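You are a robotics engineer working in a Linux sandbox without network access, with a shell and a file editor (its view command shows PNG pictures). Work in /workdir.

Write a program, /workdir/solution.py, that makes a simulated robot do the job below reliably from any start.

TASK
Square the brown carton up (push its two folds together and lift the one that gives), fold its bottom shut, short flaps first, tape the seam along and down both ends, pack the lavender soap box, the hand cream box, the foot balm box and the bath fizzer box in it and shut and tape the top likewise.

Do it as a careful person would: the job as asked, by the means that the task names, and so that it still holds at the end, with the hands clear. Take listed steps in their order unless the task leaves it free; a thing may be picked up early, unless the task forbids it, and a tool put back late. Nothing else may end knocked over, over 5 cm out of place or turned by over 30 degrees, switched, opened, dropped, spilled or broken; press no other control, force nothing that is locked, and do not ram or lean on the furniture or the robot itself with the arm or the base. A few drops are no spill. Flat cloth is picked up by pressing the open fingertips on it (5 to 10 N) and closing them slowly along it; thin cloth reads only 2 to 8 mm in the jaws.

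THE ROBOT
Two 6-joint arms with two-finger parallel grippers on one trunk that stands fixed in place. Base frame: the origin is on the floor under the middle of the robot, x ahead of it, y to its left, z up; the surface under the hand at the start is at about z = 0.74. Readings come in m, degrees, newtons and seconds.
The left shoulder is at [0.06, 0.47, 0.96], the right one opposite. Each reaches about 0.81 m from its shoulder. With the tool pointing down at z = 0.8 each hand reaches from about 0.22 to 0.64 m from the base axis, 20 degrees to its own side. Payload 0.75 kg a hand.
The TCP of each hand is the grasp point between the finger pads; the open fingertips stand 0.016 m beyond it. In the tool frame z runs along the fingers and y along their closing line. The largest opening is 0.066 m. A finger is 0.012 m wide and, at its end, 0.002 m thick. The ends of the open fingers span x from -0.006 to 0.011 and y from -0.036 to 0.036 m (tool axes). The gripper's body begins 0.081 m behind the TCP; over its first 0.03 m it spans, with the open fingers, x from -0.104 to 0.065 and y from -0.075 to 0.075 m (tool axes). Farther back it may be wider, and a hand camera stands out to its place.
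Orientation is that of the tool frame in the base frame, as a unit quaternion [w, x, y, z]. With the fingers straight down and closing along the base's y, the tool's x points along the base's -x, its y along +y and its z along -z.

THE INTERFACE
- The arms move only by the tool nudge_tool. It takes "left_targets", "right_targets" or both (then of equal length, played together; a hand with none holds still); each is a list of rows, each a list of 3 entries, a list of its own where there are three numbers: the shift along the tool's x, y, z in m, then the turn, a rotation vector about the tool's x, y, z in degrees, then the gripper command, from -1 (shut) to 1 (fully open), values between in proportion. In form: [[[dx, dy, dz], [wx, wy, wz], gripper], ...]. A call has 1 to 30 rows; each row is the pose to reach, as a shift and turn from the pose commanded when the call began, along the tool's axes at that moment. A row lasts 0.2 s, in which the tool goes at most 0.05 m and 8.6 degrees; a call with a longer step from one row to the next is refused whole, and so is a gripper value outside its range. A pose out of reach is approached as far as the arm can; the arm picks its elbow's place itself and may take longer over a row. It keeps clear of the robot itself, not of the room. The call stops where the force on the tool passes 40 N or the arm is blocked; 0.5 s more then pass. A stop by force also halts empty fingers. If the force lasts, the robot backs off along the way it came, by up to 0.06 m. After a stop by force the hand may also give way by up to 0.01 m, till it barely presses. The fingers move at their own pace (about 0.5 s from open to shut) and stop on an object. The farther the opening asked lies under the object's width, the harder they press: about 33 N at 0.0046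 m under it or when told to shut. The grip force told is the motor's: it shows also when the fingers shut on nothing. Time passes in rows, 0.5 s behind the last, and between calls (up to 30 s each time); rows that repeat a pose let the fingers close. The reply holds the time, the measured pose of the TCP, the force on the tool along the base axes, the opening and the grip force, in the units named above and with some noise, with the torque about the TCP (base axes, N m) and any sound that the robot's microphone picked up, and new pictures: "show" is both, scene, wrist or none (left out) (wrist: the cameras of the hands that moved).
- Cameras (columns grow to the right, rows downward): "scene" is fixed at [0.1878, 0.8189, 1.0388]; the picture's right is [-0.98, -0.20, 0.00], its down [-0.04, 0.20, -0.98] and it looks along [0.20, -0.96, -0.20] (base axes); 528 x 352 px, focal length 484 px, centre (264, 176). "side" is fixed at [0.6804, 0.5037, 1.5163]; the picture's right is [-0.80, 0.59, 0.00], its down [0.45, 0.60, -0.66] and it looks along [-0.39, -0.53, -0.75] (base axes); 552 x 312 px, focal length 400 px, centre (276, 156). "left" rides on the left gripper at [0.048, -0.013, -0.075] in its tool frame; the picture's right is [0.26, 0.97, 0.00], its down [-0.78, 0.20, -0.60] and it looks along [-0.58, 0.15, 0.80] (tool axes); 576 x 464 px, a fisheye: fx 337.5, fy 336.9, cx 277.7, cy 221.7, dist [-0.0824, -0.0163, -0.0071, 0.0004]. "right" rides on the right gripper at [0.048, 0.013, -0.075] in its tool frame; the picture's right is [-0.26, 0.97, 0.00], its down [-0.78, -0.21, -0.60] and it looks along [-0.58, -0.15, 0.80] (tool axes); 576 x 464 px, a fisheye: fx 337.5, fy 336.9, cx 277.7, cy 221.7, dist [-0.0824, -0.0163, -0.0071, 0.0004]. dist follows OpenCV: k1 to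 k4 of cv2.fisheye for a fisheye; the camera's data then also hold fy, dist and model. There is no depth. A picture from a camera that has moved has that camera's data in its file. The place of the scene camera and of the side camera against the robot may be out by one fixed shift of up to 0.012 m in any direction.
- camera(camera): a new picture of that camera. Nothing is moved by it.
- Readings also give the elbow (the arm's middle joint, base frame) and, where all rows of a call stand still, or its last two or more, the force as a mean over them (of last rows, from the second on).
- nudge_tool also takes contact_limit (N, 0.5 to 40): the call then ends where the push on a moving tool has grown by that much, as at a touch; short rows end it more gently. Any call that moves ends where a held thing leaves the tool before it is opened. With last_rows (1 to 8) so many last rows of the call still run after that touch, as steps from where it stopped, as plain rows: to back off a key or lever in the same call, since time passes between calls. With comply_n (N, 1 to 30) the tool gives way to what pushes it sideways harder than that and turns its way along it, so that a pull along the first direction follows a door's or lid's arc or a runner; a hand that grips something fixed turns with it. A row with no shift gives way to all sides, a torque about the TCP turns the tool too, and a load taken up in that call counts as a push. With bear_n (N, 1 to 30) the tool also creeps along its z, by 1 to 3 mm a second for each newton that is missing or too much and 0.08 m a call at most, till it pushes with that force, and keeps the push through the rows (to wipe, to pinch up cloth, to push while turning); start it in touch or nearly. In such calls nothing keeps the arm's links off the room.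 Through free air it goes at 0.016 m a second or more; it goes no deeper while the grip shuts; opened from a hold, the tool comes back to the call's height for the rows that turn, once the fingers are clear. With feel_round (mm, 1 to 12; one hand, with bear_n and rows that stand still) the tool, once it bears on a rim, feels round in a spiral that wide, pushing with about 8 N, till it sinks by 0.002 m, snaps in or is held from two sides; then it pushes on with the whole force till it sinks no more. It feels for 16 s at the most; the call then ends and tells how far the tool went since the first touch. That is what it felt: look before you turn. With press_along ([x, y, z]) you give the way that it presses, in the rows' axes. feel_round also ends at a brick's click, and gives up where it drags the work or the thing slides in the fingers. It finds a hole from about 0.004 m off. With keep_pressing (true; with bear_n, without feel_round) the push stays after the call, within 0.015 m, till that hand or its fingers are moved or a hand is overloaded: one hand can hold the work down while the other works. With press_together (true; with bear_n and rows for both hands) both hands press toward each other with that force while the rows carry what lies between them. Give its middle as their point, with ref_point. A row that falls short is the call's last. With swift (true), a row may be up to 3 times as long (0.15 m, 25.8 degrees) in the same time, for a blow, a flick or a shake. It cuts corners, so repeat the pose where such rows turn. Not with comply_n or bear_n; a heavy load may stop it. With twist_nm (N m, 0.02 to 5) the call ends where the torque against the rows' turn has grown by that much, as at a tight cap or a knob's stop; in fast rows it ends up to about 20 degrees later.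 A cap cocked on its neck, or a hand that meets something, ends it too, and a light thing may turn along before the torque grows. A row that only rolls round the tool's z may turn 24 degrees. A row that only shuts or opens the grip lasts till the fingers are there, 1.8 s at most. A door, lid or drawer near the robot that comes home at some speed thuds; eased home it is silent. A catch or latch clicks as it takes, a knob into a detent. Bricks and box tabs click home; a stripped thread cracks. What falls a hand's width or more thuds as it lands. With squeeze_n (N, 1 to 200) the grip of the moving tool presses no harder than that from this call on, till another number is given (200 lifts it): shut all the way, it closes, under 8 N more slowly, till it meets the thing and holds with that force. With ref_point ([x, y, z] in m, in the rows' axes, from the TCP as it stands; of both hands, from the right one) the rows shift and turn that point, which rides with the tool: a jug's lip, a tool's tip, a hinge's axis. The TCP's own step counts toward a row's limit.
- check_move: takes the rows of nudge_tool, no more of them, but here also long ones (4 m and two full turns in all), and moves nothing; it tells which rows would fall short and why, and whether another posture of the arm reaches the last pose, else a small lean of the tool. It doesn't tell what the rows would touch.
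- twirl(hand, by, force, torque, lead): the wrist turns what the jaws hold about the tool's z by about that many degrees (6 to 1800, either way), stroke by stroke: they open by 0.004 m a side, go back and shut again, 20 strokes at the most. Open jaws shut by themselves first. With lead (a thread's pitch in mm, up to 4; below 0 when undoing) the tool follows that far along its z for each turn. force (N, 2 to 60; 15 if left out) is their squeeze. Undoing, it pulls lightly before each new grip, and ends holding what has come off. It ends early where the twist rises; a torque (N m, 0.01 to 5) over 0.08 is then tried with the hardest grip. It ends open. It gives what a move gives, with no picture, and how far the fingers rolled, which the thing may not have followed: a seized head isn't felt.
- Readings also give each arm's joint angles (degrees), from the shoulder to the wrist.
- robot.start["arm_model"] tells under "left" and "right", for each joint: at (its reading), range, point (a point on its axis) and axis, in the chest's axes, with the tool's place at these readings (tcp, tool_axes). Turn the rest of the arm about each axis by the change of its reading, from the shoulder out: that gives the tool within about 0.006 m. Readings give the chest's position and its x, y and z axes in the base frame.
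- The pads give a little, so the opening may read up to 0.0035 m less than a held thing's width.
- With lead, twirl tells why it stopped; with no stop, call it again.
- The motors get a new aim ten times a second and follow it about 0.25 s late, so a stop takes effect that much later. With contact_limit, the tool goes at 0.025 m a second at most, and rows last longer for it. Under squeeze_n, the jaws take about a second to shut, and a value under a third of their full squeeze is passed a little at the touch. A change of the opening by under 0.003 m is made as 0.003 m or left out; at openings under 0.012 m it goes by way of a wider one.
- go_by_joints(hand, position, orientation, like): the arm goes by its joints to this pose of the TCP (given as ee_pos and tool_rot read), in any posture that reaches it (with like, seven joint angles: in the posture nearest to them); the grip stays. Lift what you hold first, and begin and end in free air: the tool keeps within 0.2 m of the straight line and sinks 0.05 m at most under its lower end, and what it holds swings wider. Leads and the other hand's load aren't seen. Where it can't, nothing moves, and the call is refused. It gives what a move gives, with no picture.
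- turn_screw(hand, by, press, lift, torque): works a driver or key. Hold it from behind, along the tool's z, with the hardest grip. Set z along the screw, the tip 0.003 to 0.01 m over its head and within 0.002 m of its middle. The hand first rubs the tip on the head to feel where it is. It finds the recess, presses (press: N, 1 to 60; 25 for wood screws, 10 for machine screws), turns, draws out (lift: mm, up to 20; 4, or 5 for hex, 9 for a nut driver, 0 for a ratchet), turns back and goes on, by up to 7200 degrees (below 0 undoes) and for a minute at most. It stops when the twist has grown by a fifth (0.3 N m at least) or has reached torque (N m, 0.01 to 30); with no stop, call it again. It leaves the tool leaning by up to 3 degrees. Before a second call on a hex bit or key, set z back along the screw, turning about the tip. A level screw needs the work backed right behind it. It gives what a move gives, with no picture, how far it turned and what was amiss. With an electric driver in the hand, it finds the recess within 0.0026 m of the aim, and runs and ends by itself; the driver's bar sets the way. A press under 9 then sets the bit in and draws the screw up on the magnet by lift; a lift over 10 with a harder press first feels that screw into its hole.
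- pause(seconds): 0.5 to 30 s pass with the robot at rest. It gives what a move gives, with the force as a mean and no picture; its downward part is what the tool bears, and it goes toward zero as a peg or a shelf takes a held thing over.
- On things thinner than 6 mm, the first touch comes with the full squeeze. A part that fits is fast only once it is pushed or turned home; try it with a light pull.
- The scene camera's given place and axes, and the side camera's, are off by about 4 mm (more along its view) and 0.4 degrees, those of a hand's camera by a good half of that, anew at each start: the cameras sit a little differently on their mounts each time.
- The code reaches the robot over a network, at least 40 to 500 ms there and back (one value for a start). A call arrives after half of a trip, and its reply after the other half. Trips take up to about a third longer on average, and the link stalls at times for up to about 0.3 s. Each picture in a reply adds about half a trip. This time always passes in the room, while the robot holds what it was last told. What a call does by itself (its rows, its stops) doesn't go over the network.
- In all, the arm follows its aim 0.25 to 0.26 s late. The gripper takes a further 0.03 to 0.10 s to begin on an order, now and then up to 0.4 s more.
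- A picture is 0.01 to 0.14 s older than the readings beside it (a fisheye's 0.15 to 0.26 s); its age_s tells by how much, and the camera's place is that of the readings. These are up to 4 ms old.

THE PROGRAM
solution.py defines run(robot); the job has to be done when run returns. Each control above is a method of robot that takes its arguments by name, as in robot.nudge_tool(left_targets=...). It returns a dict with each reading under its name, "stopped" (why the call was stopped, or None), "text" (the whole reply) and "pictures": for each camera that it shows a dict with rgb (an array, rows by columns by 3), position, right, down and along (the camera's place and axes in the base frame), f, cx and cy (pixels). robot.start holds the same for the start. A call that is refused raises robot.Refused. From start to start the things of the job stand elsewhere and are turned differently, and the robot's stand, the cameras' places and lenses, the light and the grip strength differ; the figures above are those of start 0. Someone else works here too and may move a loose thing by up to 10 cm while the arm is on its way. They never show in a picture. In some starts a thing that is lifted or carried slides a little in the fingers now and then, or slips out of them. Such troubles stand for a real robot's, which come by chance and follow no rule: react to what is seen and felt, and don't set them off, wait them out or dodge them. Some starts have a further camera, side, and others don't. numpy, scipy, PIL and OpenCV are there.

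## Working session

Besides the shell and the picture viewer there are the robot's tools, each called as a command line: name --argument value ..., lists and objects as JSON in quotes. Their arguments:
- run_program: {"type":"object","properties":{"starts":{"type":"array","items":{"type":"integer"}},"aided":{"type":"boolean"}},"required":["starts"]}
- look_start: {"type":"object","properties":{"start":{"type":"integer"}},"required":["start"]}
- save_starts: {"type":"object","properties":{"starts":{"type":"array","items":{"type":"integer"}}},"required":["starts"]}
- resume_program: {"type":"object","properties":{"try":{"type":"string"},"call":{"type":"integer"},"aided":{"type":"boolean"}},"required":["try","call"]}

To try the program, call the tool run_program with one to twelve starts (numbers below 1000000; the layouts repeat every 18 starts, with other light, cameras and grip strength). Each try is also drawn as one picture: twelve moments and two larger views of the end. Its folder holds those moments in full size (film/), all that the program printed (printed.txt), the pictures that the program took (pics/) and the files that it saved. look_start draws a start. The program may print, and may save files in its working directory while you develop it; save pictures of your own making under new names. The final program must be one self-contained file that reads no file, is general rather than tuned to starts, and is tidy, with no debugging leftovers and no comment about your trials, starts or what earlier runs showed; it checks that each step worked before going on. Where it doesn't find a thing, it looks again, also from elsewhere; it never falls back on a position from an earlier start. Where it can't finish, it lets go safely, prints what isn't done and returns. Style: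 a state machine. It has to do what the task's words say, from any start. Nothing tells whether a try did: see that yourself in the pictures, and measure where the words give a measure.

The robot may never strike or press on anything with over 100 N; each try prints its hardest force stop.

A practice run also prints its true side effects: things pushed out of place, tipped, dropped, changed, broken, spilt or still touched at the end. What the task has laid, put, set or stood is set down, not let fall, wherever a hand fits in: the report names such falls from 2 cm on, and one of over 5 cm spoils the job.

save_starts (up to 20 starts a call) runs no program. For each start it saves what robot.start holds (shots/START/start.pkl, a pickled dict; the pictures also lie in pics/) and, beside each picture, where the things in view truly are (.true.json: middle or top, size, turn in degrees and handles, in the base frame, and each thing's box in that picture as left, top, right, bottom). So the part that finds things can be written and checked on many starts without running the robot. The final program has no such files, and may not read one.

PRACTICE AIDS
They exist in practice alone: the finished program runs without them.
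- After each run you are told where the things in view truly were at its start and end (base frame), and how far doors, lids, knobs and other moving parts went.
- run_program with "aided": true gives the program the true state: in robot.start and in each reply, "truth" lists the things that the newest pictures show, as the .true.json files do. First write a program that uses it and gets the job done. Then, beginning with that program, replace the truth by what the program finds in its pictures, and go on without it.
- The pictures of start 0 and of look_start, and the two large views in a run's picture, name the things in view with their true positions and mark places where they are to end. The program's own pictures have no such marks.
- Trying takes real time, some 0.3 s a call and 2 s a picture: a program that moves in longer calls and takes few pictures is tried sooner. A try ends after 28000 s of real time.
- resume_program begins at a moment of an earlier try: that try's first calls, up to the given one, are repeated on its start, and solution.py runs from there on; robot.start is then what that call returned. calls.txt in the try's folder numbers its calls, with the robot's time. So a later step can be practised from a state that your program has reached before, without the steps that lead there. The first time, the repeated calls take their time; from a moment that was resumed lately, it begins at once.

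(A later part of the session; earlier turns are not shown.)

```bash
cd /workdir; cat src/80_job.py
```

```text
# ----------------------------------------------------------------- the job

SQUARING_PLACE, CREASING_PLACE = on_table(0.39, -0.05, -90), on_table(0.38, -0.1, 110)
BOTTOM_PLACE, TOP_PLACE = on_table(0.395, -0.08, 167), on_table(0.385, -0.11, 158)
SQUARING, BOTTOM, TOP = "squaring the carton", "shutting and taping the bottom", "shutting and taping the top"
GUN_BACK, TRAY_BACK = "putting the tape gun back", "putting the tray back"
MOST_FAILURES, MOST_VISITS = 3, 12


class Job(Workbench):
    """The state machine. Each state is a method that returns the name of the next one, or raises Trouble."""

    def __init__(self, robot):
        super().__init__(robot)
        self.stroke = self.creased = None
        self.to_do = [SQUARING, BOTTOM, *BOXES, TOP, GUN_BACK, TRAY_BACK]
        self.visits, self.failures = Counter(), Counter()

    def step(self, state):
        print(state.replace("_", " "))
        self.visits[state] += 1
        try:
            following = getattr(self, state)()
        except Exception as trouble:
            print("  failed:", trouble)
            self.failures[state] += 1
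            following = "draw_back"
        return "give_up" if self.failures[state] > MOST_FAILURES or self.visits[following] > MOST_VISITS else following

    def done(self, part):
        self.to_do = [other for other in self.to_do if other != part]

    def survey(self):
        """Look over the table from high up and find the flat carton and the tray roughly."""
        self.views, self.sightings = [], []
        for y, tilt in ((0.16, -20), (0.16, -38), (0.44, -20)):
            self.move(Pose((0.28, y, 1.08), aim(0, tilt)), Pose((0.28, -y - 0.04, 1.08), aim(0, tilt)), speed=0.2)
            self.views += [self.look(hand) for hand in HANDS]
        (self.flat, flat_score), (self.tray, tray_score) = (max(map(spot, self.views), key=lambda found: found[1])
                                                            for spot in (spot_flat, spot_tray))
        expect(min(flat_score, tray_score) > 0.25, "the flat carton or the tray does not show")
        self.table = Table(self.views, [self.flat @ corners_of(*FLAT_BLOCK), self.tray @ TRAY_SHAPE])
        return "calibrate"

    def calibrate(self):
        """Learn how far the motors' readings are out: the right arm's from the flat carton, the left's from the tray."""
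        expect(self.sight("right", "flat", 9) > 4, "the right camera cannot make out the flat carton")
        expect(self.sight("left", "tray", 9) > 4, "the left camera cannot make out the tray")
        self.learn()
        return "take_stock"

    def take_stock(self):
        """Find the tape gun and the boxes, and map the free part of the table."""
        self.find_gun([view for view in self.views if view.hand == "right"])
        self.table = Table(self.views, [self.flat @ corners_of(*FLAT_BLOCK), self.tray @ TRAY_SHAPE]
                           + [self.gun @ corners_of(*part) for part in GUN_PARTS])
        self.find_boxes([view for view in self.views if view.hand == "left"][-5:], list(BOXES))
        self.tray_home = self.tray_home or self.tray
        return "clear_tray"

    def packing_place(self):
        """The best place to pack in: well on the table, and as far from the left shoulder as that hand reaches down into it."""
        x = max(0.32, self.table.outline[:, 0, 0].min() + 0.055)
        return on_table(x, SHOULDER["left"][1] - np.sqrt(0.54 ** 2 - (x - SHOULDER["left"][0]) ** 2), 188)

    def picking_ease(self, boxes, rim):
        """How well boxes at these places can be picked up beside the carton with its long flaps spread."""
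        blocks, ease = Carton(rim, ON_BOTTOM, (-75, 0, -75, 0)).blocks(), 1
        for name, place in boxes.items():
            ease = ease and min(ease, max(self.ease(plan, "carton", "tray", *BOXES, besides=blocks)
                                          for plan in picking_plans(place, BOXES[name])))
        return ease

    def clear_tray(self):
        """Slide the tray to the left, out of the carton's way."""
        def room(tray):
            boxes = {name: tray @ self.tray.inv() @ place for name, place in self.boxes.items()}
            value = min(self.clearance(tray @ block_points(*TRAY_BLOCK), "tray", *BOXES) / 0.02, (self.table.depth([tray.p]) - 0.055) / 0.03,
                        (self.table.depth([place.p for place in boxes.values()]) + 0.015) / 0.02)
            return value > 0 and min(value, self.picking_ease(boxes, standing(self.packing_place(), ON_BOTTOM)))

        x, y = self.tray.p[:2]
        goals = [on_table(a, b, self.tray.yaw) for b in np.arange(0.34, y + 0.04, -0.015)
                 for a in sorted(np.arange(0.34, 0.52, 0.02), key=lambda a: abs(a - np.clip(x, 0.38, 0.44)))]
        goal = easiest(goals, room)
        if goal:
            self.forget("tray")
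            self.slide_tray(goal)
            self.find_tray_and_boxes()
        return "align_flat"

    def squaring_ease(self, flat):
        opened = Carton(flat @ lying(0), ON_FLAPS)
        room = min(self.clearance(flat @ block_points(*FLAT_BLOCK), "carton") / 0.015, 
                   self.table.depth(flat @ [(NEAR_FOLD, 0, 0), (FAR_FOLD, 0, 0)]) / 0.01 - 7)
        ease = room > 0 and min(room, self.ease(squaring_plan(flat) + straightening_plan(flat, 40), "carton"))
        plans = pinching_plans(opened, ["right"], [0], swinging_up(opened, CREASING_PLACE @ Pose(R=rot_z(180))), SWING_BEND)
        return ease and min(ease, max((self.ease(plan, "carton") for plan in plans), default=0))

    def align_flat(self):
        """Drag the flat carton to where both hands can work on its folds."""
        places = [moved(SQUARING_PLACE, x, y, yaw) for x in np.arange(-0.09, 0.12, 0.015) for y in np.arange(-0.135, 0.1, 0.015)
                  for yaw in (0, -10, 10, -20, 20)]
        goal = easiest(by_distance(places, SQUARING_PLACE), self.squaring_ease)
        expect(goal, "there is no room to square the carton")
        if self.squaring_ease(self.flat) < 0.5 * self.squaring_ease(goal):
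            way = slide_way(self.flat, goal, lambda place: self.clearance(place @ block_points(*FLAT_BLOCK), "carton"))
            expect(way, "there is no way to drag the flat carton")
            spots = {"left": [(-0.03, 0, FLAT_TOP), (-0.07, -0.04, FLAT_TOP - 0.003)], "right": [(0.17, 0, FLAT_TOP)]}
            axes = {hand: [aim(SIDE[hand] * heading, tilt, roll)
                           for tilt, heading, roll in product((25, 12, 35), (70, 40, 90), (180, 90, -90))] for hand in HANDS}
            self.forget("flat")
            if self.slide([self.flat] + way, {hand: product(spots[hand], axes[hand]) for hand in HANDS}, 9, "carton"):
                self.flat = goal
            else:
                way = [Pose(place.p + (place.R - self.flat.R) @ FLAT_MIDDLE, self.flat.R) for place in [self.flat] + way[:9]]
                expect(self.slide(way, {"right": product([FLAT_MIDDLE], axes["right"])}, 11, "carton"), "the flat carton is out of reach")
                self.flat = way[-1]
        return "sight_flat"

    def sight_flat(self):
        """Let both cameras see the flat carton, which also ties the two arms' errors together."""
        self.park("left")
        found = [self.sight(hand, "flat", 3) for hand in HANDS[::-1]]
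        expect(found[0], "the flat carton does not show")
        self.learn()
        return "open_flat" if found[1] and self.squaring_ease(self.flat) > 0 else "align_flat"

    def open_flat(self):
        """Push the two folds together and lift the far one, which gives."""
        flat, force = self.flat, 6 + 4 * self.visits["open_flat"]
        self.take_up(squaring_plan(flat), (SHUT, OPEN))
        self.move(backstop(flat, -0.109, 0.02), poke(flat, 0.248, 0.02), speed=0.06)
        self.settle(*HANDS)
        self.move(backstop(flat, -0.109, 0.0025, 0, 4), poke(flat, 0.248, 0.007, 0, 7), speed=0.025)
        beside = self.eased("left", flat, 10)
        touches = backstop(beside, -0.09, 0.0025, 10, 4), poke(flat, 0.248, 0.007, 3, 7)
        self.move(*touches, speed=0.02)
        near, far = ((flat.inv() @ (self.arms[hand].pose @ touch.point))[0] for hand, touch in zip(HANDS, touches))
        expect(abs(far - near - 0.337) < 0.012, "the fingers are not on both folds")
        self.move(backstop(beside, near, 0.0025, max(0.7 * force, 10), 5), poke(flat, far - 0.001, 0.025, force, 1), speed=0.03, hold=1)
        self.move(backstop(beside, near, 0.0025, force / 2, 4), [lift_fold(flat, near, a, force) for a in (25, 45, 65, 90)], speed=0.04)
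        self.move(backstop(beside, near, 0.0025, 0, 3), [lift_fold(flat, near, a, 2) for a in (75, 60, 45, 33)], speed=0.06)
        self.move(backstop(flat, near - 0.04, 0.05), lift_fold(flat, near, 33, 0).shifted(flat.R @ (0.03, 0, 0.05)), speed=0.08)
        self.carton = half_open(flat @ Pose((near - NEAR_FOLD, 0, 0)))
        self.find_carton(skew=12)
        return "straighten"

    def straighten(self):
        """Bend the walls well past square, so that they spring back to it."""
        flat, first = self.carton.rim @ lying(self.carton.skew).inv(), min(88 - self.carton.skew, 80)
        self.take_up(straightening_plan(flat, first), (SHUT, OPEN))
        self.move(backstop(flat, -0.112, 0.004), straddle(flat, NEAR_FOLD, first, back=0.024), speed=0.05)
        beside = self.eased("left", flat, 3)
        self.move(backstop(beside, NEAR_FOLD, 0.0025, 2, 4), speed=0.025)
        stages = [(angle, 7, 3) for angle in np.linspace(first + 6, 85, 4)] + [(94, 8, 5)]
        self.move(backstop(beside, NEAR_FOLD, 0.0025, 5, 4), [straddle(flat, NEAR_FOLD, *stage) for stage in stages], speed=0.06)
        flat = flat.shifted(0, 0, self.right.miss(straddle(flat, NEAR_FOLD, 94))[2])
        self.move(right=straddle(flat, NEAR_FOLD, 94, 7, 18), speed=0.03)
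        self.move([backstop(flat, x, z) for x, z in ((-0.12, 0.02), (-0.16, 0.09), (-0.2, 0.16))], speed=0.12)
        angle = 94
        for stages in (((100, 5, 18), (112, 3, 16)),) + (((124, 1, 12), (136, 1, 12)),) * 3:
            flat = flat.shifted(self.right.miss(straddle(flat, NEAR_FOLD, angle)) * (1, 1, 0))
            self.move(right=[straddle(flat, NEAR_FOLD, max(a, angle), *forces) for a, *forces in stages], speed=0.05)
            height = (flat.inv() @ (self.right.pose @ UPPER_FINGER))[2] - 2 * BOARD
            angle = max(180 - np.degrees(np.arcsin(min(1, height / WIDTH))), 104)
            if angle > 132:
                break
        self.wait(4)
        flat = flat.shifted(self.right.miss(straddle(flat, NEAR_FOLD, angle)) * (1, 1, 0))
        self.move(right=[straddle(flat, NEAR_FOLD, a, 0, 2) for a in (125, 112, 100, 88)] + [straddle(flat, NEAR_FOLD, 86, up=0.06)], speed=0.05)
        self.carton = Carton(on_table(*flat.p[:2], flat.yaw) @ lying(0), ON_FLAPS)
        self.find_carton(10, [self.carton.skewed(skew) for skew in (25, 50)])
        expect(abs(self.carton.skew) < 9, "the carton is not square yet")
        return "stand_up"

    def stand_up(self):
        """Swing the lying carton up by a flap, bottom upward."""
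        carton = self.carton
        self.done(SQUARING)
        for yaw, y, x in product((-70, -90), (-0.1, -0.14, -0.06, -0.19), (0.38, 0.35, 0.42)):
            rims = swinging_up(carton, on_table(x, y, yaw))
            if (self.carton_room(rims[-1]) > 0.5 and all(self.clearance(carton.at(rim).points(), "carton") > 0.01 for rim in rims[2:])
                    and self.pinch(["right"], [0], rims, SWING_BEND)):
                self.find_carton()
                return "fold_short_flaps"
        raise Trouble("the lying carton is out of reach")

    def turning_ease(self, carton):
        shut = Carton(carton.rim, carton.depth, [90] * 4)
        swept = np.vstack([shut.at(flipped(shut, angle, 0.02)).points() for angle in (45, 90, 135)])
        room = self.clearance(swept, "carton") / 0.015
        return room > 0 and min(room, self.ease(flipping_plan(shut), "carton"))

    def closing_ease(self, carton):
        """For the bottom: long flaps, tape and turning over. For the top, where it cannot be moved in between: all flaps and tape."""
        plan = folding_plan(carton.rim, min(*carton.angles[::2], 0) - 5) + taping_plan(carton.rim)
        if carton.depth == ON_BOTTOM:
            return self.ease(creasing_plan(carton) + plan, "carton")
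        ease = self.ease(plan, "carton")
        return ease and min(ease, self.turning_ease(carton))

    def fold_short_flaps(self):
        """Fold both short flaps in and crease them, so that they stay down."""
        if self.carton.depth == ON_FLAPS:
            self.place_carton(lambda carton: self.ease(creasing_plan(carton), "carton"), CREASING_PLACE)
        else:
            self.place_carton(self.closing_ease, TOP_PLACE)
        carton = self.carton
        self.take_up(creasing_plan(carton), (0.054, 0.054))
        self.work(crease, carton, (0, 0.055, 0.054, 0.015), speed=0.06)
        self.settle(*HANDS, within=0.003)
        self.work(crease, carton, *[(angle, radius, 0.054, 0, force) for angle, radius, force in (
            (0, 0.055, 0), (20, 0.052, 2), (45, 0.048, 3), (70, 0.044, 5), (90, 0.04, 6), (110, 0.038, 6))], speed=0.05)
        for angle, opening in ((130, 0.036), (145, 0.028), (155, 0.022)):
            self.work(crease, carton, (angle, 0.036, opening, 0, 7), opening=opening, speed=0.02, hold=2, squeeze_n=15)
        self.wait(5)
        self.work(crease, carton, (130, 0.036, 0.054), (90, 0.04, 0.054), (50, 0.05, 0.054, 0.02), opening=0.054, speed=0.06, squeeze_n=200)
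        self.rise(*HANDS, height=0.045)
        self.carton.angles[1::2], self.creased = 90, carton.depth
        return "fold_long_flaps"

    def fold_long_flaps(self):
        """Fold both long flaps over and leave the left hand holding them down."""
        self.find_carton()
        if self.carton.depth == ON_FLAPS:
            self.place_carton(self.closing_ease, BOTTOM_PLACE)
        rim, first = self.carton.rim, min(*self.carton.angles[::2], 0) - 5
        self.take_up(folding_plan(rim, first), (OPEN, SHUT))
        self.work(fold, rim, (first, 0.055, 0.015), speed=0.06)
        self.settle(*HANDS, within=0.003)
        self.work(fold, rim, *[(angle, np.interp(angle, (35, 90), (0.055, 0.043)), 0, np.interp(angle, (-60, 35, 90), (0, 4, 8)))
                               for angle in np.linspace(first + 10, 90, 8)], speed=0.05)
        expect(all(self.arms[hand].miss(fold(rim, hand, 90, 0.043))[2] < 0.012 for hand in HANDS), "the long flaps do not go down")
        self.move([hold_seam(rim, *stage) for stage in ((0, 7, 7), (42, 7, 7), (42, 0, 15))], turn=20, hold=1)
        self.left.holds, self.left.source = "flaps", hold_seam(rim, 42, 0, 15)
        expect(self.left.miss(self.left.source)[2] > -0.016, "the left hand is not on the flaps")
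        self.carton.angles[::2] = 90
        self.move(right=[fold(rim, "right", 90, 0.04, 0.01), fold(rim, "right", 90, 0.04, 0.06).shifted(rim.R @ (0, 0.04, 0))], speed=0.06)
        return "fetch_gun"

    def fetch_gun(self):
        """Measure the carton under the left hand and take the tape gun."""
        self.find_carton()
        rim = self.carton.rim
        expect(np.abs(rim.inv() @ self.left.source.at - hold_seam(Pose(), 42, 0, 0).at).max() < 0.025, "the carton has shifted")
        expect(best_track(self.left, [hold_down(rim, 0.06), hold_down(rim, 0)], -0.9), "the carton stands too far from the left hand")
        self.take_gun()
        return "tape" if self.right.has_grip() and measure_hold(self.look("right"), self.right.pose) else "retake_gun"

    def retake_gun(self):
        """The gun has slipped in the fingers or out of them: take it afresh."""
        self.empty_hand("right")
        return "fetch_gun"

    def tape(self):
        """Lead the gun up the far wall and along the seam."""
        rim = self.carton.rim
        self.move(self.left.source, speed=0.05)
        self.go("right", taping_plan(rim)[0][2])
        hold = measure_hold(self.look("right"), self.right.pose)
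        if not hold:
            return "retake_gun"
        stroke = self.stroke = Stroke(self, rim, hold, (-0.15, 0, -0.02, 9, 0, 0))
        stroke.climb(0.003)
        stroke.run((-0.094, -0.004, 0.032, TOP_LEAN, 0, 0))
        stroke.correct(0.003)
        x = -0.087 + stroke.trail()
        stroke.run((x - 0.006, -0.004, 0.032, TOP_LEAN, 0, 0), (x, -0.004, SEAM, TOP_LEAN, 2, -6))
        stroke.roll(-0.005, x + 0.024, -0.036, -0.01)
        self.rise("left", height=0.075)
        self.move([hold_down(rim, 0.06), hold_down(rim, 0, 3), hold_down(rim, 0, 16)], speed=0.06, hold=1)
        stroke.roll(-0.008, 0.026, 0.06)
        stroke.expect_whole("the seam")
        return "tape_end"

    def tape_end(self):
        """Lead the gun over the near edge, down that wall, and tip it back, which cuts the tape."""
        stroke = self.stroke
        height = stroke.station[2]
        stroke.run((0.09, -0.008, height, TOP_LEAN, 1, -7), (0.094, -0.008, height + 0.018, 8, 0, 0))
        stroke.lean_over((0.094, -0.01, height + 0.022, EDGE_LEAN, 0, 0))
        stroke.correct()
        stroke.feel_top()
        if stroke.hears("snap"):
            stroke.lay("the near edge", (0.07, -0.01, SEAM, EDGE_LEAN, 0, -5))
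        stroke.feel_edge(-0.01, self.carton.skew)
        stroke.descend(-0.008)
        stroke.cut()
        self.done(BOTTOM if self.carton.depth == ON_FLAPS else TOP)
        return "return_gun"

    def return_gun(self):
        """Put the tape gun away and let go of the carton."""
        self.end_stroke()
        self.empty_hand("right")
        self.rise("left")
        self.left.holds = None
        return "check_tape"

    def check_tape(self):
        """See that the tape lies on the seam and holds the flaps down by itself."""
        part = BOTTOM if self.carton.depth == ON_FLAPS else TOP
        for _ in range(2):
            views = self.find_carton(guesses=[Carton(self.carton.rim, self.carton.depth, (45, 90) * 2)])
            if shows_tape(views, self.carton.rim):
                return "turn_over" if part == BOTTOM else "clear_carton"
        self.to_do.append(part)
        return "fold_long_flaps"

    def end_stroke(self):
        stroke, self.stroke = self.stroke, None
        if stroke:
            stroke.leave()

    def turn_over(self):
        """Squeeze the carton between the hands and turn it onto its taped bottom, also from where it stands on its end."""
        if self.carton.stands() and not self.turning_ease(self.carton):
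            self.place_carton(self.turning_ease, BOTTOM_PLACE)
        first = 0 if self.carton.stands() else 90
        carton = Carton(flipped(self.carton, -first, 0), ON_FLAPS, [90] * 4)
        self.take_up(flipping_plan(carton, first), (SHUT, OPEN))
        self.settle(*HANDS)
        self.work(flip, carton, (first, 0), (first, 0, 0, 8), speed=0.03, hold=1)
        self.heard = ""
        for last in range(first + 45, 181, 45):
            self.work(flip, carton, *[(angle, 0.02, 0, 8) for angle in np.linspace(last - 45, last, 5)], speed=0.08, turn=25)
            if "thud" in self.heard:
                self.work(flip, carton, (last, 0.02, 0.04), speed=0.05)
                break
        else:
            self.work(flip, carton, (180, -0.002, 0, 8), speed=0.04, hold=1)
            self.work(flip, carton, (180, 0, 0.04), speed=0.05)
        self.carton, *others = carton.turnings()
        self.find_carton(guesses=others)
        return "spread_flaps" if self.carton.depth == ON_BOTTOM else "turn_over"

    def packing_ease(self, carton):
        rim = carton.rim
        swept = np.vstack([Carton(rim, ON_BOTTOM, (angle, 0) * 2).points() for angle in (-90, -120, -150)])
        ease = max(0, self.clearance(swept, "carton") / 0.015)
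        ease = ease and min(ease, self.ease(packing_plan(rim) + spreading_plan(rim), "carton"))
        return ease and min(ease, self.picking_ease(self.boxes, rim))

    def spread_flaps(self):
        """Bend the long top flaps outward, to make room for the hand."""
        self.place_carton(self.packing_ease, self.packing_place(), range(-70, 41, 10))
        rim = self.carton.rim
        self.take_up(spreading_plan(rim), (OPEN, OPEN))
        self.settle(*HANDS, within=0.003)
        self.work(spread, rim, (0, 0.05, 0.012), speed=0.04)
        self.work(spread, rim, *[(angle, 0.05, 0, min(angle / 30, 4)) for angle in range(10, 151, 20)], speed=0.05)
        self.work(spread, rim, *[(angle,) for angle in range(130, 49, -20)], speed=0.06)
        self.rise(*HANDS, height=0.08)
        self.carton.angles[::2] = -80
        self.find_carton()
        expect(max(self.carton.angles[::2]) < -60, "the long flaps stand in the way")
        return "pick_box"

    def pick_box(self):
        """Take the next box from the tray."""
        name = next(name for name in BOXES if name in self.boxes)
        box, arm, seat = BOXES[name], self.left, box_seat(self.carton.rim, BOXES[name])
        self.park("right")
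        for _ in range(3):
            plans = sorted(picking_plans(self.boxes[name], box), key=lambda plan: plan[0][2][1].gap(seat)[1])
            plan = easiest(plans, lambda plan: 3 * self.ease(plan, name, "tray"))
            if not plan:
                self.find_tray_and_boxes()
                continue
            self.go("left", plan[0][2], OPEN)
            place, score = match_top([self.look("left")], box, self.boxes[name], 0.012, range(-6, 7, 2))
            if is_sure(place, score, self.boxes[name], 0.007):
                break
            self.find_boxes([], [name])
        else:
            raise Trouble(f"the hand cannot be brought over the {name}")
        grasp = place @ self.boxes[name].inv() @ plan[0][2][1]
        self.move(grasp.shifted(0, 0, 0.03), speed=0.06, opening=box_opening(box))
        self.settle("left")
        self.move(grasp, speed=0.04)
        self.settle("left")
        self.grip("left", SHUT, 7, squeeze_n=12)
        expect(abs(arm.width - box.size[1]) < 0.006, f"the fingers are not on the {name}")
        arm.holds, arm.load, arm.source = name, box_grasp(box).inv() @ block_points(*box_block(box)), grasp
        self.boxes[name] = place
        self.move(grasp.shifted(0, 0, 0.08), speed=0.08, hold=1)
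        expect(arm.has_grip(), f"the {name} has slipped out of the fingers")
        return "set_box"

    def set_box(self):
        """Set the box in the hand down in the carton."""
        arm = self.left
        name, seat = arm.holds, box_seat(self.carton.rim, BOXES[arm.holds])
        self.go("left", [seat.shifted(0, 0, 0.12), seat])
        self.settle("left", within=0.003)
        self.move(seat.shifted(0, 0, 0.04), speed=0.06)
        self.settle("left", within=0.003)
        self.lead(seat.shifted(0, 0, -0.002), speed=0.025, hold=1, contact_limit=12)
        expect(arm.pose.p[2] < seat.p[2] + 0.018, f"the {name} does not come down to the carton's floor")
        self.grip("left", arm.width + 0.009, 3, squeeze_n=200)
        arm.holds, arm.load = None, NO_LOAD
        del self.boxes[name]
        self.done(name)
        self.rise("left", height=0.12)
        if self.boxes:
            return "pick_box"
        self.find_carton()
        return "fold_short_flaps"

    def clear_carton(self):
        """Slide the finished carton away from where the tray belongs."""
        carton, home = self.carton, Block(self.tray_home, *TRAY_BLOCK)

        def room(rim):
            return min(self.carton_room(rim), home.distance(carton.at(rim).points()) / 0.025)

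        if room(carton.rim) < 0.5:
            shifts = sorted(product(np.arange(-0.04, 0.13, 0.02), np.arange(-0.26, 0, 0.02), [0]), key=np.linalg.norm)
            goal = easiest((carton.rim.shifted(shift) for shift in shifts), room)
            expect(goal, "there is no room for the finished carton")
            grips = product([(0, 0, BOARD)], [aim(heading, 20, roll) for heading in (60, 30, 90) for roll in (180, 90, -90)])
            expect(self.slide([carton.rim.toward(goal, t) for t in (0, 0.5, 1)], {"right": grips}, 11, "carton"), "the carton is out of reach")
            self.carton = carton.at(goal)
            self.find_carton()
        return "check_gun"

    def check_gun(self):
        """See that the tape gun lies where it was taken from, and lay it there if not."""
        if self.gun_home:
            self.find_gun([])
            if np.any(np.array(self.gun.gap(self.gun_home)) > (0.035, 20)):
                self.take_gun()
                self.empty_hand("right")
                return "check_gun"
        self.done(GUN_BACK)
        return "return_tray"

    def return_tray(self):
        """Slide the tray back to where it stood."""
        for _ in range(3):
            self.find_tray(self.inspect("left", self.tray @ TRAY_SHAPE, 2))
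            if self.tray.gap(self.tray_home)[0] < 0.025:
                self.done(TRAY_BACK)
                return "finish"
            self.slide_tray(Pose(self.tray_home.p, self.tray.R))
        raise Trouble("the tray is not back in its place")

    def finish(self):
        """Take the hands clear."""
        for hand in HANDS:
            self.park(hand)
        return None

    # When a step has gone wrong.

    def empty_hand(self, hand):
        """Put back what a hand holds; if it has lost that, look for it."""
        arm = self.arms[hand]
        name = arm.holds
        if arm.has_grip():
            self.gun = self.gun_home if name == "tape gun" else self.gun
            self.put_back(hand)
            return
        arm.holds, arm.load, below = None, NO_LOAD, on_table(*arm.pose.p[:2], self.gun.yaw)
        self.grip(hand, OPEN, 2, squeeze_n=200)
        if name == "tape gun":
            self.gun = below
            self.find_gun([])
        elif np.all(np.abs(self.carton.rim.inv() @ below.p)[:2] < BODY[:2] - 0.02):
            del self.boxes[name]
            self.done(name)
        else:
            self.find_boxes(self.inspect(hand, below @ TRAY_SHAPE, 3), [name])

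    def draw_back(self):
        """Let go of the carton, get the hands into free air and empty them."""
        with suppress(Trouble):
            self.end_stroke()
        for hand, arm in self.arms.items():
            if arm.holds == "flaps":
                arm.holds = None
            if not arm.holds and arm.opening < 0.04 and arm.width > 0.001:
                self.grip(hand, 0.05, 3, squeeze_n=200)
            with suppress(Trouble):
                self.move(**{hand: [arm.pose, arm.pose @ Pose((0, 0, 0 if arm.holds else -0.02))]}, speed=0.06)
            with suppress(Trouble):
                self.rise(hand, height=np.clip(1.0 - arm.pose.p[2], 0.02, 0.1))
        for hand, arm in self.arms.items():
            if arm.holds:
                self.empty_hand(hand)
        return "look_again"

    def look_again(self):
        """See how the carton stands now and go on from there."""
        if self.tray_home is None:
            return "survey"
        if SQUARING in self.to_do:
            self.carton = self.carton or half_open(self.flat)
            self.forget("flat")
            self.park("left")
            if self.sight("right", "flat", 2):
                self.carton = None
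                self.learn()
                self.find_tray_and_boxes()
                return "align_flat" if self.tray.gap(self.tray_home)[0] > 0.04 else "clear_tray"
        self.find_carton(12 if SQUARING in self.to_do else 3, self.carton.mishaps(BOTTOM not in self.to_do))
        carton, long_flaps = self.carton, self.carton.angles[::2]
        if carton.depth == ON_FLAPS and BOTTOM not in self.to_do:
            return "turn_over"
        if not carton.stands():
            return "straighten" if abs(carton.skew) > 9 else "stand_up"
        if carton.depth == ON_BOTTOM and self.boxes:
            self.find_tray_and_boxes()
            return "pick_box" if max(long_flaps) < -60 else "spread_flaps"
        if TOP in self.to_do:
            return "fold_long_flaps" if self.creased == carton.depth else "fold_short_flaps"
        return "clear_carton"

    def give_up(self):
        """Leave things as safe and tidy as can be, and tell what is not done."""
        tidying = (self.check_gun, self.return_tray) if self.tray_home else ()
        for state in (self.draw_back, *tidying, self.finish):
            with suppress(Exception):
                state()
        print("Not done:", "; ".join(f"packing the {part}" if part in BOXES else part for part in self.to_do) or "taking the hands clear")
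        return None


def run(robot):
    job, state = Job(robot), "survey"
    while state:
        state = job.step(state)
```

```bash
cd /workdir; cat src/70_bench.py
```

```text
# ----------------------------------------------------------- the workbench

PARKED = {"left": Pose((0.30, 0.42, 1.06), aim(0)), "right": Pose((0.30, -0.45, 1.06), aim(0))}
LOW_THINGS = Block(Pose(), (-1, -2, 0), (2, 2, TABLE + 0.06))


class Workbench(Rig):
    """The arms with what is known of the things on the table, and the ways to find, reach and shift these."""

    def __init__(self, robot):
        super().__init__(robot)
        self.table, self.flat, self.carton, self.tray, self.gun = LOW_THINGS, None, None, None, None
        self.boxes, self.views, self.sightings = {}, [], []
        self.tray_home = self.gun_home = None

    # Keeping clear.

    def obstacles(self, *without):
        """All that is not in a hand. Until the small things have been found, one layer stands for them."""
        if self.gun is None:
            return [STAND, self.table, LOW_THINGS]
        things = {name: [Block(place, *box_block(BOXES[name]))] for name, place in self.boxes.items()}
        things["tray"] = [Block(self.tray, *TRAY_BLOCK)]
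        things["tape gun"] = [Block(self.gun, *part) for part in GUN_PARTS]
        things["carton"] = self.carton.blocks() if self.carton else [Block(self.flat, *FLAT_BLOCK)]
        without += (self.left.holds, self.right.holds)
        return [STAND, self.table] + [block for name, blocks in things.items() if name not in without for block in blocks]

    def clearance(self, points, *without):
        return min(block.distance(points) for block in self.obstacles(*without))

    def ease(self, plan, *without, besides=()):
        """How comfortably a plan can be carried out: 1 is ample, 0 is not at all."""
        tracks = []
        for hand, _, poses in plan:
            tracks.append(best_track(self.arms[hand], poses))
            if tracks[-1] is None:
                return 0.0
        blocks, least = self.obstacles(*without) + list(besides), min(1.0, *map(comfort, tracks))
        for (hand, points, _), track in zip(plan, tracks):
            for q in track:
                least = min(least, Space(self.arms[hand], blocks, points).room(q) / 0.015)
                if least <= 0:
                    return 0.0
        return least

    def space(self, hand):
        arm = self.arms[hand]
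        return Space(arm, [TABLE_TOP] + self.obstacles(), np.vstack([hand_points(arm.opening), arm.load]), self.arms[OTHER[hand]])

    def travel(self, hand, goal, alone=True):
        """Bring an arm round all obstacles into a posture. Where it works alone, an idle other arm makes way if it has to."""
        other, stopped = self.arms[OTHER[hand]], None
        for _ in range(3):
            self.anchor(hand)
            space = self.space(hand)
            route = space.route(goal)
            idle = alone and not other.holds and other.target.gap(PARKED[other.hand])[0] > 0.02
            if idle and (stopped or not route or space.crowded(goal)):
                self.go(other.hand, [PARKED[other.hand]], alone=False)
                route = self.space(hand).route(goal)
            expect(route, f"the {hand} hand finds no way to {np.round(self.arms[hand].place(goal).p, 3)}")
            stopped = self.swing(hand, route)
            if stopped != FELL_SHORT:
                break
        expect(not stopped, f"the {hand} hand was stopped on its way: {stopped}")

    def go(self, hand, poses, opening=None, alone=True):
        """Bring a hand to the first of these poses, in a posture that reaches the others too."""
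        track = best_track(self.arms[hand], poses, -0.5)
        expect(track, f"the {hand} hand cannot reach {np.round(poses[0].p, 3)}")
        if opening is not None and opening != self.arms[hand].opening:
            self.grip(hand, opening, 2)
        self.travel(hand, track[0], alone)

    def take_up(self, plan, openings):
        """Bring the hands to where a plan begins, in the other order if the first bars the way."""
        starts = [(hand, poses, opening) for (hand, _, poses), opening in zip(plan, openings)]
        self.go(*starts[0])
        for second in starts[1:]:
            try:
                self.go(*second, alone=False)
            except Trouble:
                self.park(starts[0][0])
                self.go(*second)
                self.go(*starts[0], alone=False)

    def park(self, hand):
        self.go(hand, [PARKED[hand]])

    def rise(self, *hands, height=0.06):
        """Stop pressing and go straight up."""
        self.move(**{hand: [self.arms[hand].pose, self.arms[hand].pose.shifted(0, 0, height)] for hand in hands}, speed=0.08)

    def work(self, touch, frame, *stages, **options):
        """Take both hands through some stages of a piece of work."""
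        stopped = self.lead(*both(touch, frame, *stages), **options)
        if stopped and "left the tool" in stopped:
            stopped = self.lead(*both(touch, frame, stages[-1]), **options)
        expect(not stopped or "left the tool" in stopped, f"the hands were stopped: {stopped}")

    # Finding things.

    def inspect(self, hand, points, count=1):
        """Pictures of some points from different sides, taken with little travel."""
        arm, views = self.arms[hand], []
        if arm.opening != OPEN:
            self.grip(hand, OPEN, 2)
        postures = viewing_postures(self.space(hand), points, (0.26, 0.39), 30, 0.75)
        while postures and len(views) < count:
            self.travel(hand, min(postures, key=lambda q: np.abs(q - arm.q).max()))
            views.append(self.look(hand))
            postures = [q for q in postures if np.linalg.norm(arm.place(q).p - arm.target.p) > 0.1]
        return views

    def sight(self, hand, name, count):
        """Look at the flat carton or the tray from several postures. Returns how many of the looks told its place."""
        shape, sight = {"flat": (flat_edges()[0][::6], sight_flat), "tray": (TRAY_SHAPE, sight_tray)}[name]
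        place, found = getattr(self, name), 0
        self.grip(hand, OPEN, 1)
        space = self.space(hand)
        for q in telling_tour(space, viewing_postures(space, place @ shape, (0.21, 0.35), 70), count + 4):
            self.travel(hand, q)
            view = self.look(hand)
            self.views.append(view)
            camera = sight(view, place)
            if camera is not None:
                self.sightings.append(Sighting(hand, view.joints, view.mount, camera, name))
                found += 1
            if found == count:
                break
        self.park(hand)
        return found

    def forget(self, name):
        """The flat carton or the tray no longer lies where it was sighted."""
        self.sightings = [s._replace(place=f"{name} until {len(self.sightings)}") if s.place == name else s
                          for s in self.sightings]

    def learn(self):
        """Work out the arms' errors, and where the flat carton and the tray lie, from all sightings so far."""
        self.sightings, (errors, places, _) = explain(self.sightings)
        for hand, arm in self.arms.items():
            arm.q = arm.q + errors[hand][:6] - arm.errors[:6]
            arm.errors = errors[hand]
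        for view in self.views:
            view.pose = true_camera(view.hand, view.joints, view.mount, errors[view.hand])
        self.flat, self.tray = places.get("flat", self.flat), places.get("tray", self.tray)

    def find_tray(self, views):
        guess = max((spot_tray(view, self.tray.p, 0.3) for view in views), key=lambda found: found[1])[0]
        guess = moved(guess, 0, 0, 180 * (abs(wrap(guess.yaw - self.tray.yaw)) > 90))
        x, share, _ = fit_outline(views, is_not_mat, lambda x: [moved(guess, *x) @ TRAY_SHAPE], vec(0.02, 0.02, 6), crisp=False)
        expect(share > 0.4, "the tray does not show")
        self.shift_tray(moved(guess, *x))

    def shift_tray(self, place):
        self.boxes = {name: place @ self.tray.inv() @ box for name, box in self.boxes.items()}
        self.tray = place

    def find_boxes(self, views, names):
        """Find these boxes on the tray or round it, with more pictures if need be."""
        for name in reversed(names):
            expected, others = self.boxes.get(name), {other: place for other, place in self.boxes.items() if other != name}
            for reach in (0.17, 0.17, 0.3, 0.4):
                views = views or self.inspect("left", self.tray @ TRAY_SHAPE, 3)
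                place, score = find_box(views, BOXES[name], self.tray.p, reach, self.table, others, expected)
                if is_sure(place, score, expected, 0.015):
                    break
                expected, others, views = place, {}, []
            else:
                raise Trouble(f"the {name} does not show")
            self.boxes[name] = place

    def find_tray_and_boxes(self):
        views = self.inspect("left", self.tray @ TRAY_SHAPE, 3)
        self.find_tray(views)
        self.find_boxes(views, [name for name in BOXES if name in self.boxes])

    def find_gun(self, views):
        """Find the tape gun in these pictures or in new ones."""
        for _ in range(3):
            place, share = max(map(spot_gun, views), key=lambda found: found[1], default=(None, 0))
            if share > 0.4:
                self.gun = fit_gun(views, place)[0]
                return
            views = self.inspect("right", (self.gun or on_table(0.44, -0.52, 0)) @ np.vstack(GUN_SHAPE), 2)
        raise Trouble("the tape gun does not show")

    def find_carton(self, skew=3.0, guesses=()):
        """Measure the opened carton with two pictures, from the hands that are free. Returns the pictures.

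        Shut and bottom up, it has the outline that it has upright and open; then the tape tells which it is."""
        hands = [hand for hand in HANDS if not self.arms[hand].holds]
        for enough in (0.55, 0.45, 0.38):
            views = [view for hand in hands for view in self.inspect(hand, self.carton.points(), 2 // len(hands))]
            expect(views, "there is no view of the carton")
            fits = [guess.search(views, skew)[:2] for guess in (self.carton, *guesses)]
            if len({carton.depth for carton, _ in fits}) > 1:
                fits = [(carton, share) for carton, share in fits
                        if not carton.stands() or (carton.depth == ON_FLAPS) == shows_tape(views, standing(carton.rim, ON_FLAPS))]
            carton, share = max(fits, key=lambda fit: fit[1], default=(None, 0))
            if share > enough:
                self.carton = carton
                return views
        raise Trouble("the carton does not stand as it should")

    # Shifting things.

    def eased(self, hand, frame, force):
        """The frame of a piece of work, raised so far that a hand pressing down in it does so with no more than this force."""
        arm = self.arms[hand]
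        return frame.shifted(0, 0, -min(arm.lack(force), 0) * np.linalg.inv(arm.stiffness(FINGERTIP))[2, 2])

    def take_gun(self):
        """Take the tape gun by its handle, lightly at first, so that it swivels all the way."""
        for _ in range(3):
            grasp = self.gun @ GUN_GRASP
            self.go("right", [grasp.shifted(0, 0, 0.09), grasp], OPEN)
            place, share = fit_gun([self.look("right")], self.gun)
            if share > 0.4 and place.gap(self.gun)[0] < 0.015:
                break
            self.find_gun([])
        else:
            raise Trouble("the tape gun does not lie where it was seen")
        self.gun, grasp = place, place @ GUN_GRASP
        self.move(right=[grasp.shifted(0, 0, 0.05), grasp.shifted(0, 0, 0.01)], speed=0.06, opening=0.046)
        self.settle("right")
        self.move(right=grasp, speed=0.025, hold=1)
        self.settle("right", within=0.003)
        self.grip("right", SHUT, 8, squeeze_n=SWIVEL_SQUEEZE)
        expect(abs(self.right.width - HANDLE_WIDTH) < 0.005, "the fingers are not on the gun's handle")
        self.gun_home = self.gun_home or place
        self.right.holds, self.right.load, self.right.source = "tape gun", GUN_LOAD, self.gun_home @ GUN_GRASP
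        self.move(right=grasp.shifted(0, 0, 0.15), speed=0.05, hold=2)
        self.grip("right", SHUT, 4, squeeze_n=200)

    def put_back(self, hand):
        """Set what a hand holds down where it belongs."""
        arm = self.arms[hand]
        self.go(hand, [arm.source.shifted(0, 0, 0.17), arm.source])
        self.move(**{hand: arm.source.shifted(0, 0, 0.05)}, speed=0.05)
        self.lead(**{hand: arm.source}, speed=0.025, hold=1, contact_limit=15)
        self.grip(hand, min(arm.width + 0.028, OPEN), 3, squeeze_n=200)
        arm.holds, arm.load = None, NO_LOAD
        self.rise(hand, height=0.1)

    def slide(self, way, grips, force, *without, riders=()):
        """Press on a thing, between the blocks that ride on it, and take it along a way.

        grips: for each hand, points on the thing and tool axes to choose from. Returns False if a hand cannot follow the way."""
        def ease(hand, path):
            room = min([STAND.distance(pose.shifted(0, 0, -0.025) @ HAND_BODY) for pose in path]
                       + [block.distance(path[2] @ hand_points(SHUT)) for block in riders])
            return room > 0 and min(room / 0.015, self.ease([(hand, hand_points(SHUT), path)], *without))

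        paths = {hand: easiest((dragging(way, point, R) for point, R in choices), lambda path: ease(hand, path))
                 for hand, choices in grips.items()}
        if not all(paths.values()):
            return False
        self.take_up([(hand, None, path) for hand, path in paths.items()], (SHUT, SHUT))
        self.move(**{hand: path[1] for hand, path in paths.items()}, speed=0.06)
        self.settle(*paths)
        presses = dict.fromkeys(paths, 6.0)
        for _ in range(3):
            self.move(**{hand: path[2].amended(press=presses[hand]) for hand, path in paths.items()}, speed=0.025, hold=2)
            expect(all(self.arms[hand].miss(path[2])[2] < 0.012 for hand, path in paths.items()), "a fingertip is held up")
            lacks = {hand: self.arms[hand].lack(force) for hand in paths}
            presses = {hand: np.clip(presses[hand] + lacks[hand], -4, 16) for hand in paths}
            if max(map(abs, lacks.values())) < 2.5:
                break
        paths = {hand: [touch.amended(press=presses[hand]) for touch in path[2:]] for hand, path in paths.items()}
        self.move(**paths, speed=0.06, turn=20, hold=1)
        leads = {hand: np.zeros(3) for hand in paths}
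        for _ in range(3):
            misses = {hand: self.arms[hand].miss(path[-1]) * (1, 1, 0) for hand, path in paths.items()}
            if max(map(np.linalg.norm, misses.values())) < 0.008:
                break
            leads = {hand: np.clip(leads[hand] - misses[hand], -0.03, 0.03) for hand in paths}
            if self.lead(**{hand: path[-1].amended(leads[hand]) for hand, path in paths.items()}, speed=0.04, hold=1):
                break
        self.rise(*paths, height=0.07)
        return True

    def slide_tray(self, goal):
        """Slide the tray, with what is on it, by a fingertip near its middle."""
        own = ("tray", *self.boxes)
        way = slide_way(self.tray, goal, lambda place: self.clearance(place @ block_points(*TRAY_BLOCK), *own))
        expect(way, "there is no way to slide the tray")
        boxes = [Block(place, *box_block(BOXES[name])) for name, place in self.boxes.items()]
        spots = sorted(product(np.arange(-0.07, 0.071, 0.005), np.arange(-0.04, 0.041, 0.005), [TRAY_FLOOR]), key=np.linalg.norm)
        spots = [spot for spot in spots if self.table.depth([self.tray @ spot, goal @ spot]) > 0.025]
        fingers = hand_points(SHUT)
        for hand, gap in product(HANDS, (0.011, 0.008, 0.004)):
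            axes = [aim(heading, 8, roll) for heading in (SIDE[hand] * 45, SIDE[hand] * 90, 0) for roll in (90, -90, 180)]
            grips = ((spot, R) for spot in spots for R in axes
                     if all(box.distance(placed(FINGERTIP, R, self.tray @ spot) @ fingers) > gap for box in boxes))
            if self.slide(way, {hand: islice(grips, 60)}, 11, *own, riders=boxes):
                return self.shift_tray(goal)
        raise Trouble("neither hand can slide the tray")

    def pinch(self, hands, flaps, rims, bend=0):
        """Take the carton by a flap, lead it through some rims and let go. Returns False if no hand can."""
        plan = easiest(pinching_plans(self.carton, hands, flaps, rims, bend), lambda plan: self.ease(plan, "carton"))
        if not plan:
            return False
        hand, _, path = plan[0]
        arm = self.arms[hand]
        self.park(OTHER[hand])
        self.go(hand, path, OPEN)
        self.settle(hand, within=0.003)
        self.move(**{hand: path[1]}, speed=0.05)
        self.settle(hand, within=0.003)
        self.grip(hand, SHUT)
        expect(arm.width > 0.0005, "the fingers missed the flap")
        self.move(**{hand: path[2:-1]}, speed=0.07, turn=22, hold=1)
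        self.grip(hand, OPEN, 3)
        self.move(**{hand: arm.target @ Pose((0, 0, -0.036))}, speed=0.06)
        self.carton = self.carton.at(standing(rims[-1], self.carton.depth))
        return True

    def squeeze(self, rims):
        """Take the carton between the hands, lead it through some rims and let go. Returns False if they cannot."""
        plan = carrying_plan(self.carton, rims)
        if min(self.carton.angles[::2]) < -20 or not self.ease(plan, "carton"):
            return False
        self.take_up(plan, (SHUT, OPEN))
        self.settle(*HANDS)
        for part, speed in ((slice(1, 3), 0.03), (slice(3, -1), 0.06), (slice(-1, None), 0.05)):
            self.move(*[poses[part] for _, _, poses in plan], speed=speed, turn=20, hold=1)
        self.carton = self.carton.at(rims[-1])
        return True

    def carton_room(self, rim):
        """How well the carton would stand there: 1 is well on the table and clear of everything."""
        carton = self.carton.at(rim)
        return min((self.table.depth([rim.p]) - 0.04) / 0.015, self.clearance(carton.points(), "carton") / 0.015)

    def carry_carton(self, goal):
        """Take the carton to a place, or as far toward it as one grip reaches. Returns False if it cannot be taken."""
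        carton, loaded = self.carton, len(self.boxes) < len(BOXES)
        way = slide_way(carton.rim, goal, lambda rim: self.clearance(carton.at(rim).points(), "carton"))
        upright = [k for k in range(4) if abs(carton.angles[k]) < 30]
        for count in (10, 8, 6, 4, 2) if way else ():
            lifted = [rim.shifted(0, 0, 0.002 if loaded else 0.008) for rim in [carton.rim] + way[:count]]
            if self.pinch(HANDS, upright, [carton.rim] + lifted + [way[count - 1].shifted(0, 0, -0.001)]):
                return True
        return bool(way) and max(self.carton.angles) > 45 and any(self.squeeze([carton.rim] + way[:count]) for count in (10, 6, 3))

    def place_carton(self, ease, best, turns=range(-20, 21, 5)):
        """Unless ease(carton) is good where it stands, bring the carton to the nearest place to the best one where it is."""
        def worth(rim):
            value = ease(self.carton.at(rim))
            return value > 0 and min(value, self.carton_room(rim))

        self.carton = self.carton.facing(best.yaw)
        if worth(self.carton.rim) > 0.6:
            return
        places = [moved(best, x, y, yaw) for x in np.arange(-0.09, 0.1, 0.01) for y in np.arange(-0.1, 0.1, 0.0125) for yaw in turns]
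        goal = easiest((standing(place, self.carton.depth) for place in by_distance(places, best)), worth)
        expect(goal, "there is no place on the table for the next step")
        for _ in range(4):
            if worth(self.carton.rim) > 0.8 * worth(goal) or not self.carry_carton(goal):
                break
            self.find_carton()
            self.carton = self.carton.facing(best.yaw)
            if worth(self.carton.rim) > 0.3 * worth(goal):
                break
        expect(worth(self.carton.rim) > 0, "the carton could not be brought to its place")
```

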